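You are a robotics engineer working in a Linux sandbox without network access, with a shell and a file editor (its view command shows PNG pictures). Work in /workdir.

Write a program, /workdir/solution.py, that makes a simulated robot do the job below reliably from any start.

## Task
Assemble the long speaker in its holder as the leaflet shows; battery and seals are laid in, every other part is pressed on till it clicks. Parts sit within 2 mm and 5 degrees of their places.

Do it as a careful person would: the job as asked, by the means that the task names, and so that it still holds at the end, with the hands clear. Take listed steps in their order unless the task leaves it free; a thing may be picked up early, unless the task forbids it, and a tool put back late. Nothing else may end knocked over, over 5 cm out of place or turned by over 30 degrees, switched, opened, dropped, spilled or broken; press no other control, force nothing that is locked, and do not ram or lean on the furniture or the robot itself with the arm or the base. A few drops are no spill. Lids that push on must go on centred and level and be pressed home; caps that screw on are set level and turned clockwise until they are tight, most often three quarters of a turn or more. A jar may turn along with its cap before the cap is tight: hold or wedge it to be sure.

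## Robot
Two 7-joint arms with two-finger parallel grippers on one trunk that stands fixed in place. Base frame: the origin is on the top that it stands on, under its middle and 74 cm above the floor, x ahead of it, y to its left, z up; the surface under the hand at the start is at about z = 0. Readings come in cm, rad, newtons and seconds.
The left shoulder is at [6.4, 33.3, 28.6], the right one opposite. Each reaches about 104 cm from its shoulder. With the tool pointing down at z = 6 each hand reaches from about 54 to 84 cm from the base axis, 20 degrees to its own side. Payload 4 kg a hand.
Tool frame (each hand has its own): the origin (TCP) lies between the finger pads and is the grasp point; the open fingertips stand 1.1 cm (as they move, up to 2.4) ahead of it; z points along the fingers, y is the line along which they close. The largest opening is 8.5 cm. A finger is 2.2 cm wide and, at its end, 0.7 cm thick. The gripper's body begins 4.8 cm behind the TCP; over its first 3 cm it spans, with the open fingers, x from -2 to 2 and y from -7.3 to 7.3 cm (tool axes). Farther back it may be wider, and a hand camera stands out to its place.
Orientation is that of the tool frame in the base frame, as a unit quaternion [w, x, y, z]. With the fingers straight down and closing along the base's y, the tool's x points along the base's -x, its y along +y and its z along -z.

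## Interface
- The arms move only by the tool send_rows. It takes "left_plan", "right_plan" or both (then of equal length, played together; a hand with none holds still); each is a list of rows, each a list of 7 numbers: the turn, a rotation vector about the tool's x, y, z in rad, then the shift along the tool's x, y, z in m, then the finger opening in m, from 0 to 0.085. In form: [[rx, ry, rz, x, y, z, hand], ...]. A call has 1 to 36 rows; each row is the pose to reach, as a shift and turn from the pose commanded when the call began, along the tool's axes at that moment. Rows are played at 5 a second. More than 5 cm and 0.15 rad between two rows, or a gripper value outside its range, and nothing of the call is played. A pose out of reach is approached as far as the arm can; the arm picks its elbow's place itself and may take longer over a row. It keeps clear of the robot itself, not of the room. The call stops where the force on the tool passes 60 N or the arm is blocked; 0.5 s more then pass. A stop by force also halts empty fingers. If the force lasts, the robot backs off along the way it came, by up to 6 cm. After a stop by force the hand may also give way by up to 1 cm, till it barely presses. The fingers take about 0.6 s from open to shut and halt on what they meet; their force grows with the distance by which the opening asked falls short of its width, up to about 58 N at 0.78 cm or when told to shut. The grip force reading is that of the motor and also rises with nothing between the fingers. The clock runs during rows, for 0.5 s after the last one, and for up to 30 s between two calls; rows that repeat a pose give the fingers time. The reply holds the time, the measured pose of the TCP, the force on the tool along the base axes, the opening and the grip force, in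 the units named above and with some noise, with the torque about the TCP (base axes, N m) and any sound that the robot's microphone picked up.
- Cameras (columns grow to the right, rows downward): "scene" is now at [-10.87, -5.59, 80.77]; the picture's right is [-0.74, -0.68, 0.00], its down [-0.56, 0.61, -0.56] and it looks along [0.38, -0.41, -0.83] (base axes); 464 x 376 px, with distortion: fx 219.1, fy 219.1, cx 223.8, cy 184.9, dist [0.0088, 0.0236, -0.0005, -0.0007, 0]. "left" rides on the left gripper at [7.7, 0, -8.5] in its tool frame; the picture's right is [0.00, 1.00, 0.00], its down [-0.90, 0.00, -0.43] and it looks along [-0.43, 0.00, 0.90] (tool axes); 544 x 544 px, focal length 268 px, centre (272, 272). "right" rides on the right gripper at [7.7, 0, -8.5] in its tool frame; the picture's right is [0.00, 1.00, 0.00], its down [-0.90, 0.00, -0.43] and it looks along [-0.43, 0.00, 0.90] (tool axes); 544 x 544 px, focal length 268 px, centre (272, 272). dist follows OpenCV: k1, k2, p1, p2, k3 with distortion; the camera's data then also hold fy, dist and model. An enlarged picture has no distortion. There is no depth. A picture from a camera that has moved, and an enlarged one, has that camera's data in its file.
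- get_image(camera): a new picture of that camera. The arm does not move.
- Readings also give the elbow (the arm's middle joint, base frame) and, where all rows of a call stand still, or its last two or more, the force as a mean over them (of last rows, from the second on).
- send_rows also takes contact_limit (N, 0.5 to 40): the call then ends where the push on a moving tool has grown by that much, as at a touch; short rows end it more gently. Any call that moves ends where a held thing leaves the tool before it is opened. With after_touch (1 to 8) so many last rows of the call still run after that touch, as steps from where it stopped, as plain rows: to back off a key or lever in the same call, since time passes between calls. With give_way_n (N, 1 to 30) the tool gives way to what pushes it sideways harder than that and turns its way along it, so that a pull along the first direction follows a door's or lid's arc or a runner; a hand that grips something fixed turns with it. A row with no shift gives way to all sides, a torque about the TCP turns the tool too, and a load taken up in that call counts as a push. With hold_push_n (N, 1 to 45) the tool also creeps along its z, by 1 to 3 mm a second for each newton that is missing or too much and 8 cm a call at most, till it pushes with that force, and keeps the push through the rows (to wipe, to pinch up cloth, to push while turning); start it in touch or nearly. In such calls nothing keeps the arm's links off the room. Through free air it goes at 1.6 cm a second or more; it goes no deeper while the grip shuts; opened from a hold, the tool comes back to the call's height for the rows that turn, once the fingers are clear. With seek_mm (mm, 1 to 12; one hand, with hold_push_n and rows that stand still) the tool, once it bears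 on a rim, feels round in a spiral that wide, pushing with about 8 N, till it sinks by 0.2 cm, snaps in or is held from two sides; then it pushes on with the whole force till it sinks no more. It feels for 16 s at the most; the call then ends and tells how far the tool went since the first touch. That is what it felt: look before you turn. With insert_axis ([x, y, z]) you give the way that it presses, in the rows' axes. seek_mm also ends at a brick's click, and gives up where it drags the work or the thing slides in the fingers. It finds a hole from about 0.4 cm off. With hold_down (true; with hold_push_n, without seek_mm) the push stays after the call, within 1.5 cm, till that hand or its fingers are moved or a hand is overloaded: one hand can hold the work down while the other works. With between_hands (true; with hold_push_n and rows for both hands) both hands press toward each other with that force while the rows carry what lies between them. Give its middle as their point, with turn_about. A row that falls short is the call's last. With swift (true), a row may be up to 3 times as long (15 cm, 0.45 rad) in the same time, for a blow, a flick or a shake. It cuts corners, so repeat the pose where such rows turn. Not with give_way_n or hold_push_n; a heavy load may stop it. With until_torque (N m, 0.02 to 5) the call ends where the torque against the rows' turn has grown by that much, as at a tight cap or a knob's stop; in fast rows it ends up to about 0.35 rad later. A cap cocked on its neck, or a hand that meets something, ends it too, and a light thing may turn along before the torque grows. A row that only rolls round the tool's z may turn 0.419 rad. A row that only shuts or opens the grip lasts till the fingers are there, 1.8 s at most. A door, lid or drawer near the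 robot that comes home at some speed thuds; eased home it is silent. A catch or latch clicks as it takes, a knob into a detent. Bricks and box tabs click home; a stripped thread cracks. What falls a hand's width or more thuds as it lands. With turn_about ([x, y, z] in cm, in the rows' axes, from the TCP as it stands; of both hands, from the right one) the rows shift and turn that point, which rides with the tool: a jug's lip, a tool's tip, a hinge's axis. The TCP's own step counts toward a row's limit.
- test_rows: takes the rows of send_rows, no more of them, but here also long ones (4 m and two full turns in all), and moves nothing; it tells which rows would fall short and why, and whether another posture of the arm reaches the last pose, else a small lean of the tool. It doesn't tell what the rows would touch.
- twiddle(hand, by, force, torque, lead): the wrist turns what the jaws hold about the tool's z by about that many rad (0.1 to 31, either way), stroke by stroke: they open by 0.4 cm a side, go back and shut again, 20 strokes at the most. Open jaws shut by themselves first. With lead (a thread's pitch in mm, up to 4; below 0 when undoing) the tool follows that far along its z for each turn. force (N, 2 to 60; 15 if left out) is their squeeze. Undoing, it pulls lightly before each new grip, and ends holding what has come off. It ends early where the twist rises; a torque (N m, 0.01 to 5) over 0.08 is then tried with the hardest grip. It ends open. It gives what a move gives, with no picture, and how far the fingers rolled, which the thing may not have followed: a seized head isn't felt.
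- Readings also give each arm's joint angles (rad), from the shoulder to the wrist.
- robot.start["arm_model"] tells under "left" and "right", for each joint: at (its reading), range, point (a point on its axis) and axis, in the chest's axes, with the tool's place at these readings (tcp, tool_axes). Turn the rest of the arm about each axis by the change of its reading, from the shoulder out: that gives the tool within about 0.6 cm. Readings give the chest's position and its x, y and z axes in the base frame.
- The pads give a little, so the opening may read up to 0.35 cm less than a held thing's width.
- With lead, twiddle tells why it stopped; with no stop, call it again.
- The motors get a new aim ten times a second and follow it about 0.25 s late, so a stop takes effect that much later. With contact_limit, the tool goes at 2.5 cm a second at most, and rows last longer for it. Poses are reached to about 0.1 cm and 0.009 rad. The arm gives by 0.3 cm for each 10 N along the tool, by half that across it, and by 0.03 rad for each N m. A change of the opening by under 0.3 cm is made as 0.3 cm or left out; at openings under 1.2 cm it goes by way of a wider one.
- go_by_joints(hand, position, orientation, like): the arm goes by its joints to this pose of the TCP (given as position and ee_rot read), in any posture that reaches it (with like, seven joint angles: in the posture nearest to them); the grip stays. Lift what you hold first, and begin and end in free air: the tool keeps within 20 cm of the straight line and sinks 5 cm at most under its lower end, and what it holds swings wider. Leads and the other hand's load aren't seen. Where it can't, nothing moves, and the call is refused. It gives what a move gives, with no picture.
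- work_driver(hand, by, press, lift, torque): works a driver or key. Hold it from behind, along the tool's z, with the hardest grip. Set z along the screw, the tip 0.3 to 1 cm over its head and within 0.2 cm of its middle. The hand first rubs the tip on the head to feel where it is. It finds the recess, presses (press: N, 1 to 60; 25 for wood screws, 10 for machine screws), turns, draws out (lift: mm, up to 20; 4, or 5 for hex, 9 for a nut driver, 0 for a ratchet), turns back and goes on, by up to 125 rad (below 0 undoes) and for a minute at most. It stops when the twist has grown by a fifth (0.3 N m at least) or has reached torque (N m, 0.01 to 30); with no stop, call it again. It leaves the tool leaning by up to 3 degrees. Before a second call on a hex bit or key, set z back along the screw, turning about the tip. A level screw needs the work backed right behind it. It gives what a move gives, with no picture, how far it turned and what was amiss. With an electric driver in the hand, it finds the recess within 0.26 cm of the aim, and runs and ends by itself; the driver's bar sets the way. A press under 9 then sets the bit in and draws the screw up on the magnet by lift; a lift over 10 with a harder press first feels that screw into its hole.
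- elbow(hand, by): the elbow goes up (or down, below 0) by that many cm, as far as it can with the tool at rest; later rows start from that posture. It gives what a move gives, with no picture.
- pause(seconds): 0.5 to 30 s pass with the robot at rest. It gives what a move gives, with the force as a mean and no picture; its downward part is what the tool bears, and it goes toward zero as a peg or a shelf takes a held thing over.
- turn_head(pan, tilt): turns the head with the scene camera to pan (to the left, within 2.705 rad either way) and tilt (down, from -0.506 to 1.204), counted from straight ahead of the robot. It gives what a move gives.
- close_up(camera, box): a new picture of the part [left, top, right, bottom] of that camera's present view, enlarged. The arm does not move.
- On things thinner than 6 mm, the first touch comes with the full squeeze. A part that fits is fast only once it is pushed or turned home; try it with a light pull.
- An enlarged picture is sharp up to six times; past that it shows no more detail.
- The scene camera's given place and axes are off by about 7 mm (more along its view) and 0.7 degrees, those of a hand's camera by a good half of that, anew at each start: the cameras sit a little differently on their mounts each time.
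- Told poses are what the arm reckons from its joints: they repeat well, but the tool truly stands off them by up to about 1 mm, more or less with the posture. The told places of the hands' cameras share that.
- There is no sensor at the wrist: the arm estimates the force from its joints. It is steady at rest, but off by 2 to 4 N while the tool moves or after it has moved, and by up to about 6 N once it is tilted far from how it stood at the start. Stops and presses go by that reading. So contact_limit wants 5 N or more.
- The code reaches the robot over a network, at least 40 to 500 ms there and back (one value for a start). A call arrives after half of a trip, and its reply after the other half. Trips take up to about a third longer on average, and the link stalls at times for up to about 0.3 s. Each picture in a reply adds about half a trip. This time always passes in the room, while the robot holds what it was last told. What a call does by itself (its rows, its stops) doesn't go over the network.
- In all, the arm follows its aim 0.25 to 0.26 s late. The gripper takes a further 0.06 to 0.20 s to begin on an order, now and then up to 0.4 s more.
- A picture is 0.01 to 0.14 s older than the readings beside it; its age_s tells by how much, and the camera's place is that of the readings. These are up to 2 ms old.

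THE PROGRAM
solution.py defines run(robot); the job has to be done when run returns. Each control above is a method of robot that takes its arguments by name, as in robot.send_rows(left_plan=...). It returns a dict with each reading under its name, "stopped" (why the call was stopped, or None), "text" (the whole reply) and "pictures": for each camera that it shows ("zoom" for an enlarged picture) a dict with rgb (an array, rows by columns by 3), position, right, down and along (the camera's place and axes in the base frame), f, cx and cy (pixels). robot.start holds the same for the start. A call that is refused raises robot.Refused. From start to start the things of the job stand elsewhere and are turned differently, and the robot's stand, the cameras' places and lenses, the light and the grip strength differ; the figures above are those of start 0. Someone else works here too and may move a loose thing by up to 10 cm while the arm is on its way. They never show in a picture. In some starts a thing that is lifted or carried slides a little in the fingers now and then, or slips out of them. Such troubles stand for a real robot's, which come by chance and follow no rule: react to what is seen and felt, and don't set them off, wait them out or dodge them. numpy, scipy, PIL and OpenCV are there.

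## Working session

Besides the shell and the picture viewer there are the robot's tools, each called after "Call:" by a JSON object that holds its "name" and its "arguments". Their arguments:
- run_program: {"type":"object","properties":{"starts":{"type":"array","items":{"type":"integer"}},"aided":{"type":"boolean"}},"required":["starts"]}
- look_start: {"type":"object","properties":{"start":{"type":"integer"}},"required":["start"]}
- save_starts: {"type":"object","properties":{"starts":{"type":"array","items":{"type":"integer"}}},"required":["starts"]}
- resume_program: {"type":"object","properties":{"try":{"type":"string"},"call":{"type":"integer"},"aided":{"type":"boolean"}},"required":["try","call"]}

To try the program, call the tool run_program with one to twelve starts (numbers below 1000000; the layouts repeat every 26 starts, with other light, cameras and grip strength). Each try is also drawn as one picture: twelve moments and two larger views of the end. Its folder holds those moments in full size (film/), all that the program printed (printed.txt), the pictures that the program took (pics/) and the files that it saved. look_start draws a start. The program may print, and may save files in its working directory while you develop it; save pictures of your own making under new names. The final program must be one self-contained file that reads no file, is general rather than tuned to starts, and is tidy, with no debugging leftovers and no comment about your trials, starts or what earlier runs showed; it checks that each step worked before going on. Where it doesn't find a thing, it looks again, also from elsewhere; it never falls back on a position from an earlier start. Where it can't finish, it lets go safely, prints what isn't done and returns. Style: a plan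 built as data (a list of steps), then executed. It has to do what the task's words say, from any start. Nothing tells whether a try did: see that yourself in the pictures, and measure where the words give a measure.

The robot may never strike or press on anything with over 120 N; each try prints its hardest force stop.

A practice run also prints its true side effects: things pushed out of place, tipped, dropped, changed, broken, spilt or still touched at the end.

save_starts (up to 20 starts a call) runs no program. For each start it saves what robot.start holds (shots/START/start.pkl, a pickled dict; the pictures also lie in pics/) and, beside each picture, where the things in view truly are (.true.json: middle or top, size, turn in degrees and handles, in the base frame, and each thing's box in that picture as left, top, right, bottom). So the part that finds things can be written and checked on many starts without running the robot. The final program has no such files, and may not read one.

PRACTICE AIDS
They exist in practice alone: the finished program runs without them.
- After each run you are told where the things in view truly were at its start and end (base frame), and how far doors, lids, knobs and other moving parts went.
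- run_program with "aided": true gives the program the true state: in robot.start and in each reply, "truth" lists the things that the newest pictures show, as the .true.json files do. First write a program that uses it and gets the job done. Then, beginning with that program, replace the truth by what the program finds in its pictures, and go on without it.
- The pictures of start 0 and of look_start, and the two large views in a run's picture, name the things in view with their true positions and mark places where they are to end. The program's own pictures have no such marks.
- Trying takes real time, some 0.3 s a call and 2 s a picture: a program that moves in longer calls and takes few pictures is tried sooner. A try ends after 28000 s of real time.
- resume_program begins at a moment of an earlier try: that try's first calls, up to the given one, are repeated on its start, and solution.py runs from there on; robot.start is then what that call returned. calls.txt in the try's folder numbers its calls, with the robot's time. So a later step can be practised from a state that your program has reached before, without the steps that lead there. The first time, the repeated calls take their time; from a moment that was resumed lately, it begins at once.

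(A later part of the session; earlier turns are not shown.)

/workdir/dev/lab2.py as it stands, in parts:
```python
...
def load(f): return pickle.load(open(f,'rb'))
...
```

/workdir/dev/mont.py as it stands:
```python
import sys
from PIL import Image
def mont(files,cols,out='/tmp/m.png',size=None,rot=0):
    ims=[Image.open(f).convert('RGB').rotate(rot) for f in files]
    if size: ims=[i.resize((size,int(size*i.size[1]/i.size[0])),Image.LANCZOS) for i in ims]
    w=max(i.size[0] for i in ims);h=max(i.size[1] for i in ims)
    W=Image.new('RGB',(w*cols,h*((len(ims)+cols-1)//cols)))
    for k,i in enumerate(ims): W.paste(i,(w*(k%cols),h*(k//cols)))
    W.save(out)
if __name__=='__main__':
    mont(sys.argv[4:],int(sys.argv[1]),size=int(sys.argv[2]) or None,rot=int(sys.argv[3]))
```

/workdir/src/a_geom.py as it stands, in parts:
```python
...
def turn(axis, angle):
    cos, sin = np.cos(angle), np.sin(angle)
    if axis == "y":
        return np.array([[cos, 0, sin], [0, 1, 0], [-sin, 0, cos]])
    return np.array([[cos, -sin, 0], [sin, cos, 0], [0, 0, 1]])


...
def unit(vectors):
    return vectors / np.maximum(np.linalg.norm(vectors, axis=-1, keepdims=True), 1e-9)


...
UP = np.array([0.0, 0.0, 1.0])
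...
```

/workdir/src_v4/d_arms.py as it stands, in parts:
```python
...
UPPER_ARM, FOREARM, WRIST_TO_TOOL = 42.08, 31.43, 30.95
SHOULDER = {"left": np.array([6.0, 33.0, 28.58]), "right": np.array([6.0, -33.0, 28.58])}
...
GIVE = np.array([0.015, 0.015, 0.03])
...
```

```bash
cd /workdir/dev && cat > t34.py <<'E'
from lab2 import *
from scipy.optimize import nnls
R=[dict(r,run=f) for f in glob.glob('/workdir/runs/056*/give.pkl') for r in load(f)]
G={}
for r in R: G.setdefault((r['run'],r['side'],r['n']),[]).append(r)
def jac(side,q):
    """axes and points of the seven joints"""
    A=np.eye(3); p=SHOULDER[side].copy(); out=[]
    for k,(ax,l) in enumerate(zip('zyzyzyz',(0,0,UPPER_ARM,0,FOREARM,0,WRIST_TO_TOOL))):
        out.append((A[:,'xyz'.index(ax)],p.copy())); A=A@turn(ax,q[k]); p=p+l*A[:,2]
    return out,p
X=[];Y=[];K=[]
for k,g in G.items():
    r0=g[0]; out=unit((r0['pose'][:3,3]-SHOULDER[k[1]])*(1,1,0)); B=np.array([out,np.cross(UP,out),UP])
    F=np.array([r['F'] for r in g[1:-1]]); D=np.array([r['pose'][:3,3]-r['goal'][:3,3] for r in g[1:-1]])
    A=np.c_[F@B.T,np.ones(len(F))]; C=np.linalg.lstsq(A,D@B.T,rcond=None)[0]
    print(k[1],'r %.0f lean %.0f'%(np.linalg.norm((r0['pose'][:3,3]-SHOULDER[k[1]])[:2]),np.degrees(r0['lean'])),'z',(B@r0['pose'][:3,2]).round(2),'Crr %.3f Crz %.3f Czr %.3f Czz %.3f Ctt %.3f Ctz %.3f'%(C[0,0],C[2,0],C[0,2],C[2,2],C[1,1],C[2,1]),'F3',(B@F[2]).round(),'F5',(B@F[4]).round())
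    js,tcp=jac(k[1],r0['joints']); tip=r0['pose'][:3,3]+2.4*r0['pose'][:3,2]
    Jt=np.array([np.cross(a,tip-p) for a,p in js]); Jp=np.array([np.cross(a,r0['pose'][:3,3]-p) for a,p in js])
    z=r0['pose'][:3,2]
    for f,d in zip(F-F.mean(0),D-D.mean(0)):
        X.append(np.c_[(Jp*(Jt@f)[:,None]).T/1e4,f,z*(z@f)]); Y.append(d)
X=np.vstack(X);Y=np.hstack(Y)
print('plain',Y.std(), 'old',(Y-X[:,7]*np.tile(GIVE,len(Y)//3)).std())
c,res=nnls(X,Y); print(c.round(4),(Y-X@c).std())
c,res=nnls(X[:,:7],Y); print(c.round(4),(Y-X[:,:7]@c).std())
for r in list(G.values())[0]: print((r['goal'][:3,3]-list(G.values())[0][0]['goal'][:3,3]).round(2),(r['pose'][:3,3]-r['goal'][:3,3]).round(2),r['F'])
E
python t34.py
```

```text
left r 63 lean -20 z [ 0.2  -0.27 -0.94] Crr 0.068 Crz 0.036 Czr 0.042 Czz 0.089 Ctt 0.090 Ctz -0.006 F3 [-8. -1. 14.] F5 [ 0. -0. 11.]
left r 59 lean -25 z [ 0.27 -0.33 -0.91] Crr 0.057 Crz 0.025 Czr 0.024 Czz 0.067 Ctt 0.089 Ctz 0.003 F3 [-8. -0. 14.] F5 [ 1. -2. 10.]
left r 83 lean 45 z [ 0.44 -0.55 -0.71] Crr 0.028 Crz 0.028 Czr 0.029 Czz 0.104 Ctt 0.110 Ctz -0.002 F3 [-7. -2.  8.] F5 [ 1. -2.  6.]
left r 77 lean 30 z [ 0.45 -0.23 -0.87] Crr 0.052 Crz 0.035 Czr 0.043 Czz 0.109 Ctt 0.146 Ctz -0.009 F3 [-8.  0. 12.] F5 [3. 0. 8.]
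left r 83 lean 40 z [ 0.42 -0.49 -0.77] Crr 0.051 Crz 0.032 Czr 0.038 Czz 0.115 Ctt 0.118 Ctz -0.006 F3 [-6. -2.  8.] F5 [ 4. -2.  6.]
right r 20 lean -10 z [-0.17 -0.03 -0.98] Crr 0.069 Crz 0.005 Czr 0.004 Czz 0.034 Ctt 0.038 Ctz -0.001 F3 [-1. -2. 24.] F5 [ 4. -1. 23.]
right r 19 lean -30 z [-0.15  0.47 -0.87] Crr 0.042 Crz 0.001 Czr -0.007 Czz 0.035 Ctt 0.058 Ctz 0.000 F3 [ 2.  1. 22.] F5 [10.  2. 24.]
right r 36 lean 0 z [ 0.01  0.   -1.  ] Crr 0.092 Crz 0.015 Czr 0.015 Czz 0.044 Ctt 0.054 Ctz 0.001 F3 [-2. -1. 19.] F5 [ 3. -1. 17.]
right r 23 lean 50 z [ 0.15 -0.75 -0.64] Crr 0.037 Crz -0.008 Czr -0.003 Czz 0.030 Ctt 0.047 Ctz 0.001 F3 [ 3.  1. 12.] F5 [ 8. -0. 12.]
right r 17 lean -15 z [-0.24  0.08 -0.97] Crr 0.069 Crz 0.002 Czr -0.000 Czz 0.032 Ctt 0.030 Ctz -0.001 F3 [ 2.  0. 25.] F5 [ 7.  1. 26.]
left r 23 lean 15 z [-0.04 -0.26 -0.97] Crr 0.064 Crz 0.003 Czr -0.015 Czz 0.035 Ctt 0.040 Ctz 0.002 F3 [-1.  1. 23.] F5 [ 6. -2. 25.]
left r 15 lean -25 z [-0.41  0.09 -0.91] Crr 0.094 Crz -0.005 Czr -0.005 Czz 0.033 Ctt 0.030 Ctz 0.000 F3 [ 4. -0. 22.] F5 [ 9.  1. 23.]
left r 17 lean -20 z [-0.32  0.1  -0.94] Crr 0.058 Crz 0.003 Czr -0.003 Czz 0.032 Ctt 0.039 Ctz -0.002 F3 [ 1.  1. 23.] F5 [ 7.  3. 24.]
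left r 31 lean -20 z [ 0.16 -0.3  -0.94] Crr 0.080 Crz 0.001 Czr 0.013 Czz 0.032 Ctt 0.058 Ctz -0.003 F3 [ 2.  2. 25.] F5 [ 8. -0. 23.]
left r 40 lean 0 z [ 0.  0. -1.] Crr 0.069 Crz 0.021 Czr 0.018 Czz 0.049 Ctt 0.057 Ctz -0.000 F3 [-4.  2. 19.] F5 [ 2.  2. 17.]
right r 43 lean 0 z [ 0.  0. -1.] Crr 0.076 Crz 0.022 Czr 0.022 Czz 0.051 Ctt 0.063 Ctz 0.002 F3 [-6. -1. 19.] F5 [ 1. -2. 17.]
right r 59 lean -30 z [ 0.27  0.42 -0.86] Crr 0.069 Crz 0.031 Czr 0.024 Czz 0.069 Ctt 0.103 Ctz -0.005 F3 [-5. -3. 14.] F5 [ 2. -1. 12.]
right r 60 lean 0 z [-0. -0. -1.] Crr 0.057 Crz 0.032 Czr 0.025 Czz 0.073 Ctt 0.086 Ctz -0.002 F3 [-7. -1. 14.] F5 [ 2. -0. 11.]
right r 58 lean 50 z [ 0.34 -0.69 -0.64] Crr 0.063 Crz 0.025 Czr 0.025 Czz 0.070 Ctt 0.085 Ctz 0.001 F3 [-3. -1. 16.] F5 [ 5. -1. 13.]
right r 50 lean 0 z [ 0.  0. -1.] Crr 0.069 Crz 0.025 Czr 0.026 Czz 0.062 Ctt 0.079 Ctz 0.000 F3 [-5. -1. 15.] F5 [ 2. -1. 12.]
plain 0.1833527654813454 old 0.11271490387596875
[0.079 0.103 0.122 0.101 0.195 0.106 0.    0.014 0.015] 0.033700464142126824
[  0.133   0.215   0.095   0.019   0.224   0.318 889.369] 0.08118897578067091
[0. 0. 0.] [-0.01  0.   -0.12] [-1.   1.1 -1.3]
[ 0.   0.  -0.5] [ 0.03 -0.01  0.18] [-1.3  3.   5.1]
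[ 0.   0.  -0.8] [ 0.03 -0.01  0.48] [-1.5  5.3  9.8]
[ 0.   0.  -1.1] [ 0.03 -0.01  0.78] [-1.7  7.5 14.5]
[-0.03  0.2  -1.1 ] [ 0.06 -0.19  0.78] [-1.2  4.2 12.8]
[-0.06  0.45 -1.1 ] [ 0.09 -0.43  0.78] [ 0.  -0.4 10.9]
[ 0.22  0.23 -1.1 ] [-0.18 -0.22  0.78] [-3.7  3.9 13.1]
[-0.28  0.16 -1.1 ] [ 0.3  -0.16  0.78] [ 1.2  5.4 13. ]
[-0.06  0.45 -1.5 ] [ 0.09 -0.43  1.18] [-0.1  3.  15.6]
[-0.03  0.2  -0.8 ] [ 0.06 -0.19  0.48] [-0.3  2.2  8.1]
[0. 0. 0.] [ 0.01 -0.02 -0.1 ] [-1.   1.1 -1. ]
```

```bash
cd /workdir; grep -n "ROUND\|RECOG.*driver\|seen driver\|INSPECT driver\|IDENT\|TROUBLE\|LAY_DOWN\|LOCATE.*driver\|PERFORM.*driver" runs/055_start51/log.txt | cut -d: -f2- | cut -c1-170 | head -90
```

```text
[13] ROUND 003_round right [ 38. -25.  43.]
[20]   seen driver 0.73@47.3,-59.4,-0.0
[21]   seen driver 0.71@47.3,-59.4,-0.0
[21] RECOG 013_recognise_driver match 0.71 at [ 47.29 -59.43  -0.03] 0
[35] ROUND 021_round right [ 19. -68.  38.]
[35]   seen driver 0.74@7.2,-56.4,-0.0
[41] ROUND 024_round right [ 40. -75.  20.]
[48] ROUND 026_round right [ 32. -25.  38.]
[48]   seen driver 0.73@6.9,-56.6,-0.0
[55] ROUND 028_round right [  8. -60.  38.]
[55]   seen driver 0.82@7.2,-56.5,-0.0
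[61] ROUND 031_round right [ 50. -63.  20.]
[69] ROUND 033_round right [16. -8. 38.]
[131] LAY_DOWN [ 28.9 -24.    0. ] tilt 0
[339] LAY_DOWN [ 40.9 -40.    0. ] tilt 0
[387] PERFORM first driver real 845
[390] INSPECT driver [ 47.7 -59.8   1.2] tilt 0 right lean 5 w 4.4 low 1.75 gcost 0.0 cost 0.8 close [-0.71  0.71  0.  ]
[394] LOCATE 081_inspect_driver match 0.74 [ 0.387 -0.162 -0.033  0.001 -0.     0.   ] at [ 47.56 -59.39  -0.03] 135
[423] PERFORM second driver real 916
[427] TROUBLE it is not to be found
[437] ROUND 088_round right [ 32. -41.  38.]
[437]   seen driver 0.77@6.9,-56.5,-0.0 0.18@-6.4,-51.5,0.0
[438] RECOG 090_recognise_driver match 0.00 at [ 32.51 -35.13   2.57] 0
[438] IDENT 091_identify_driver match 0.24 at [ 32.37 -34.81   6.  ] up [ 0.96  0.02 -0.28] tilt 106 14s
[439] RECOG 092_recognise_driver match 0.00 at [ 32.49 -44.9    2.57] 0
[439] IDENT 093_identify_driver match 0.00 at [ 32.93 -45.24   3.67] up [ 0.97  0.25 -0.  ] tilt 90 9s
[440] RECOG 094_recognise_driver match 0.00 at [ 28.55 -36.94   5.14] 0
[440] IDENT 095_identify_driver match 0.24 at [ 29.32 -33.45   8.  ] up [ 0.32  0.14 -0.94] tilt 159 10s
[441] RECOG 096_recognise_driver match 0.00 at [ 32.15 -84.38   0.  ] 0
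[441] IDENT 097_identify_driver match 0.00 at [ 31.45 -81.45   2.41] up [ 0.23 -0.72 -0.66] tilt 131 7s
[442] RECOG 098_recognise_driver match 0.00 at [ 30.6  -29.52   1.63] 0
[442] IDENT 099_identify_driver match 0.00 at [ 31.26 -34.13   7.1 ] up [ 0.97 -0.23 -0.  ] tilt 90 13s
[448] ROUND 100_round right [ 33. -33.  38.]
[448]   seen driver 0.76@7.0,-56.6,-0.0
[449] RECOG 102_recognise_driver match 0.00 at [ 27.45 -29.77   2.57] 0
[449] IDENT 103_identify_driver match 0.00 at [ 30.33 -29.47   3.67] up [ 1.   -0.06 -0.  ] tilt 90 11s
[450] RECOG 104_recognise_driver match 0.00 at [ 31.03 -30.21   0.93] 0
[450] IDENT 105_identify_driver match 0.00 at [ 32.28 -32.71   6.61] up [ 1.    0.09 -0.  ] tilt 90 16s
[451] RECOG 106_recognise_driver match 0.00 at [ 53.03 -15.93   0.  ] 0
[451] IDENT 107_identify_driver match 0.00 at [ 53.09 -19.83   3.11] up [ 0.88  0.17 -0.44] tilt 116 12s
[452]   seen driver 0.75@7.0,-56.6,-0.0
[452] RECOG 108_recognise_driver match 0.75 at [  7.   -56.61  -0.03] 0
[452] IDENT 109_identify_driver match 0.75 at [  7.   -56.61   1.2 ] up [0. 0. 1.] tilt 0 7s
[453] RECOG 110_recognise_driver match 0.00 at [ 54.62 -11.52   0.  ] 0
[453] IDENT 111_identify_driver match 0.00 at [ 52.85 -10.15   1.64] up [ 0.85 -0.23  0.47] tilt 62 6s
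[460] ROUND 112_round right [ 19. -67.  38.]
[460]   seen driver 0.75@7.3,-56.4,-0.0
[461] RECOG 115_recognise_driver match 0.00 at [ 25.63 -34.86   2.57] 0
[461] IDENT 116_identify_driver match 0.00 at [ 24.74 -39.01   6.2 ] up [ 0.77 -0.55  0.33] tilt 71 11s
[462] RECOG 117_recognise_driver match 0.00 at [ 25.62 -48.08   2.57] 0
[462] IDENT 118_identify_driver match 0.00 at [ 27.84 -51.38   4.31] up [0.89 0.27 0.38] tilt 68 8s
[463] RECOG 119_recognise_driver match 0.00 at [ 40.83 -53.03   1.63] 0
[463] IDENT 120_identify_driver match 0.00 at [ 40.62 -52.65   2.69] up [ 0. -0.  1.] tilt 0 7s
[464] RECOG 121_recognise_driver match 0.00 at [ 55.38 -59.93  -0.  ] 0
[464] IDENT 122_identify_driver match 0.00 at [ 52.66 -57.18   3.03] up [ 0.73  0.09 -0.67] tilt 132 17s
[465] RECOG 123_recognise_driver match 0.00 at [ 20.6  -77.13   0.  ] 0
[465] IDENT 124_identify_driver match 0.00 at [ 20.94 -74.76   2.37] up [ 0.96 -0.2  -0.18] tilt 101 7s
[471] ROUND 125_round right [ 40. -75.  20.]
[472] RECOG 127_recognise_driver match 0.00 at [ 41.6  -61.7    1.57] 0
[472] IDENT 128_identify_driver match 0.00 at [ 39.99 -58.62   3.1 ] up [0.74 0.22 0.63] tilt 51 6s
[473] RECOG 129_recognise_driver match 0.00 at [ 31.05 -50.62   0.86] 0
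[473] IDENT 130_identify_driver match 0.00 at [ 32.23 -51.25   6.26] up [ 0.77  0.63 -0.  ] tilt 90 6s
[474] RECOG 131_recognise_driver match 0.00 at [ 54.74 -77.23  -0.  ] 0
[474] IDENT 132_identify_driver match 0.00 at [ 52.33 -73.76   1.63] up [ 0.78 -0.01  0.63] tilt 51 5s
[475] RECOG 133_recognise_driver match 0.00 at [ 44.01 -65.28   0.  ] 0
[475] IDENT 134_identify_driver match 0.49 at [ 40.82 -64.68   3.53] up [ 0.44 -0.2  -0.88] tilt 151 6s
[476] RECOG 135_recognise_driver match 0.00 at [ 32.12 -82.39   0.  ] 0
[476] IDENT 136_identify_driver match 0.00 at [ 32.12 -82.39   1.23] up [0. 0. 1.] tilt 0 5s
[484] LAY_DOWN [ 40.9 -56.    0. ] tilt 0
[498] LAY_DOWN [ 40.9 -56.    0. ] tilt 0
[514] LAY_DOWN [ 40.9 -56.    0. ] tilt 0
[530] LAY_DOWN [ 40.9 -56.    0. ] tilt 0
[546] LAY_DOWN [ 40.9 -56.    0. ] tilt 0
[562] LAY_DOWN [ 40.9 -56.    0. ] tilt 0
[578] LAY_DOWN [ 28.8 -60.    0. ] tilt 0
[589] INSPECT driver [ 40.8 -64.7   3.5] tilt 151 right lean 0 w 4.4 low 1.52 gcost 0.7 cost 20.1 close [-0.99 -0.14 -0.  ] -> spot [ 44.4 -65.2   2. ] tilt 83
[593] RECOG 144_recognise_driver match 0.00 at [ 40.82 -64.68   3.53] 0
[593] IDENT 145_identify_driver match 0.00 at [ 41.19 -60.27   2.47] up [ 0.82 -0.18 -0.55] tilt 123 17s
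[593] TROUBLE it is no longer where it was
[605] ROUND 148_round right [ 29. -62.  38.]
[605]   seen driver 0.79@7.0,-56.5,-0.0
[606] RECOG 150_recognise_driver match 0.00 at [ 43.35 -54.74   1.63] 0
[606] IDENT 151_identify_driver match 0.00 at [ 43.53 -55.22   2.7 ] up [0. 0. 1.] tilt 0 5s
[607] RECOG 152_recognise_driver match 0.00 at [ 54.82 -60.35   0.  ] 0
[607] IDENT 153_identify_driver match 0.00 at [ 55.06 -60.43   2.25] up [ 0.9   0.43 -0.05] tilt 93 5s
[608] RECOG 154_recognise_driver match 0.00 at [ 31.35 -83.52   0.  ] 0
[608] IDENT 155_identify_driver match 0.00 at [ 31.35 -83.52   1.23] up [0. 0. 1.] tilt 0 6s
[609] RECOG 156_recognise_driver match 0.00 at [ 30.79 -50.2    0.93] 0
[609] IDENT 157_identify_driver match 0.00 at [ 32.73 -49.78   5.69] up [ 0.99 -0.12  0.02] tilt 89 9s
[610] RECOG 158_recognise_driver match 0.00 at [ 54.45 -77.14   0.  ] 0
```

```bash
cd /workdir && wc -l src/*.py && ls dev && ls runs | tail -5
```

```text
   269 src/a_geom.py
   228 src/b_models.py
   191 src/c_vision.py
   220 src/d_arms.py
   298 src/e_room.py
   118 src/f_survey.py
   143 src/f_tumbled.py
   175 src/g_scene.py
   668 src/h_job.py
  2310 total
base.py
build.sh
cal1.py
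cal16.pkl
cal2.py
cal3.py
cal4.py
cal5.py
cal6.py
cal7.py
data.py
dbg.py
drop.py
e1.py
ev.py
g1.py
give.py
lab.py
lab2.py
lg.sh
mont.py
r.py
raw.py
slips.py
stat.py
stat2.py
sub.py
t1.py
t10.py
t11.py
t12.py
t13.py
t14.py
t16.py
t17.py
t18.py
t19.py
t2.py
t20.py
t21.py
t22.py
t23.py
t24.py
t25.py
t26.py
t27.py
t28.py
t29.py
t3.py
t30.py
t31.py
t32.py
t33.py
t34.py
t4.py
t5.py
t6.py
t7.py
t8.py
t9.py
tick
tort.py
tort2.py
tort3.py
u1.py
u2.py
u3.py
x1.py
x2.py
x3.py
x4.py
x5.py
x6.py
x7.py
055_start72
055_start73
055_start74
056_start1035
056_start1036
```

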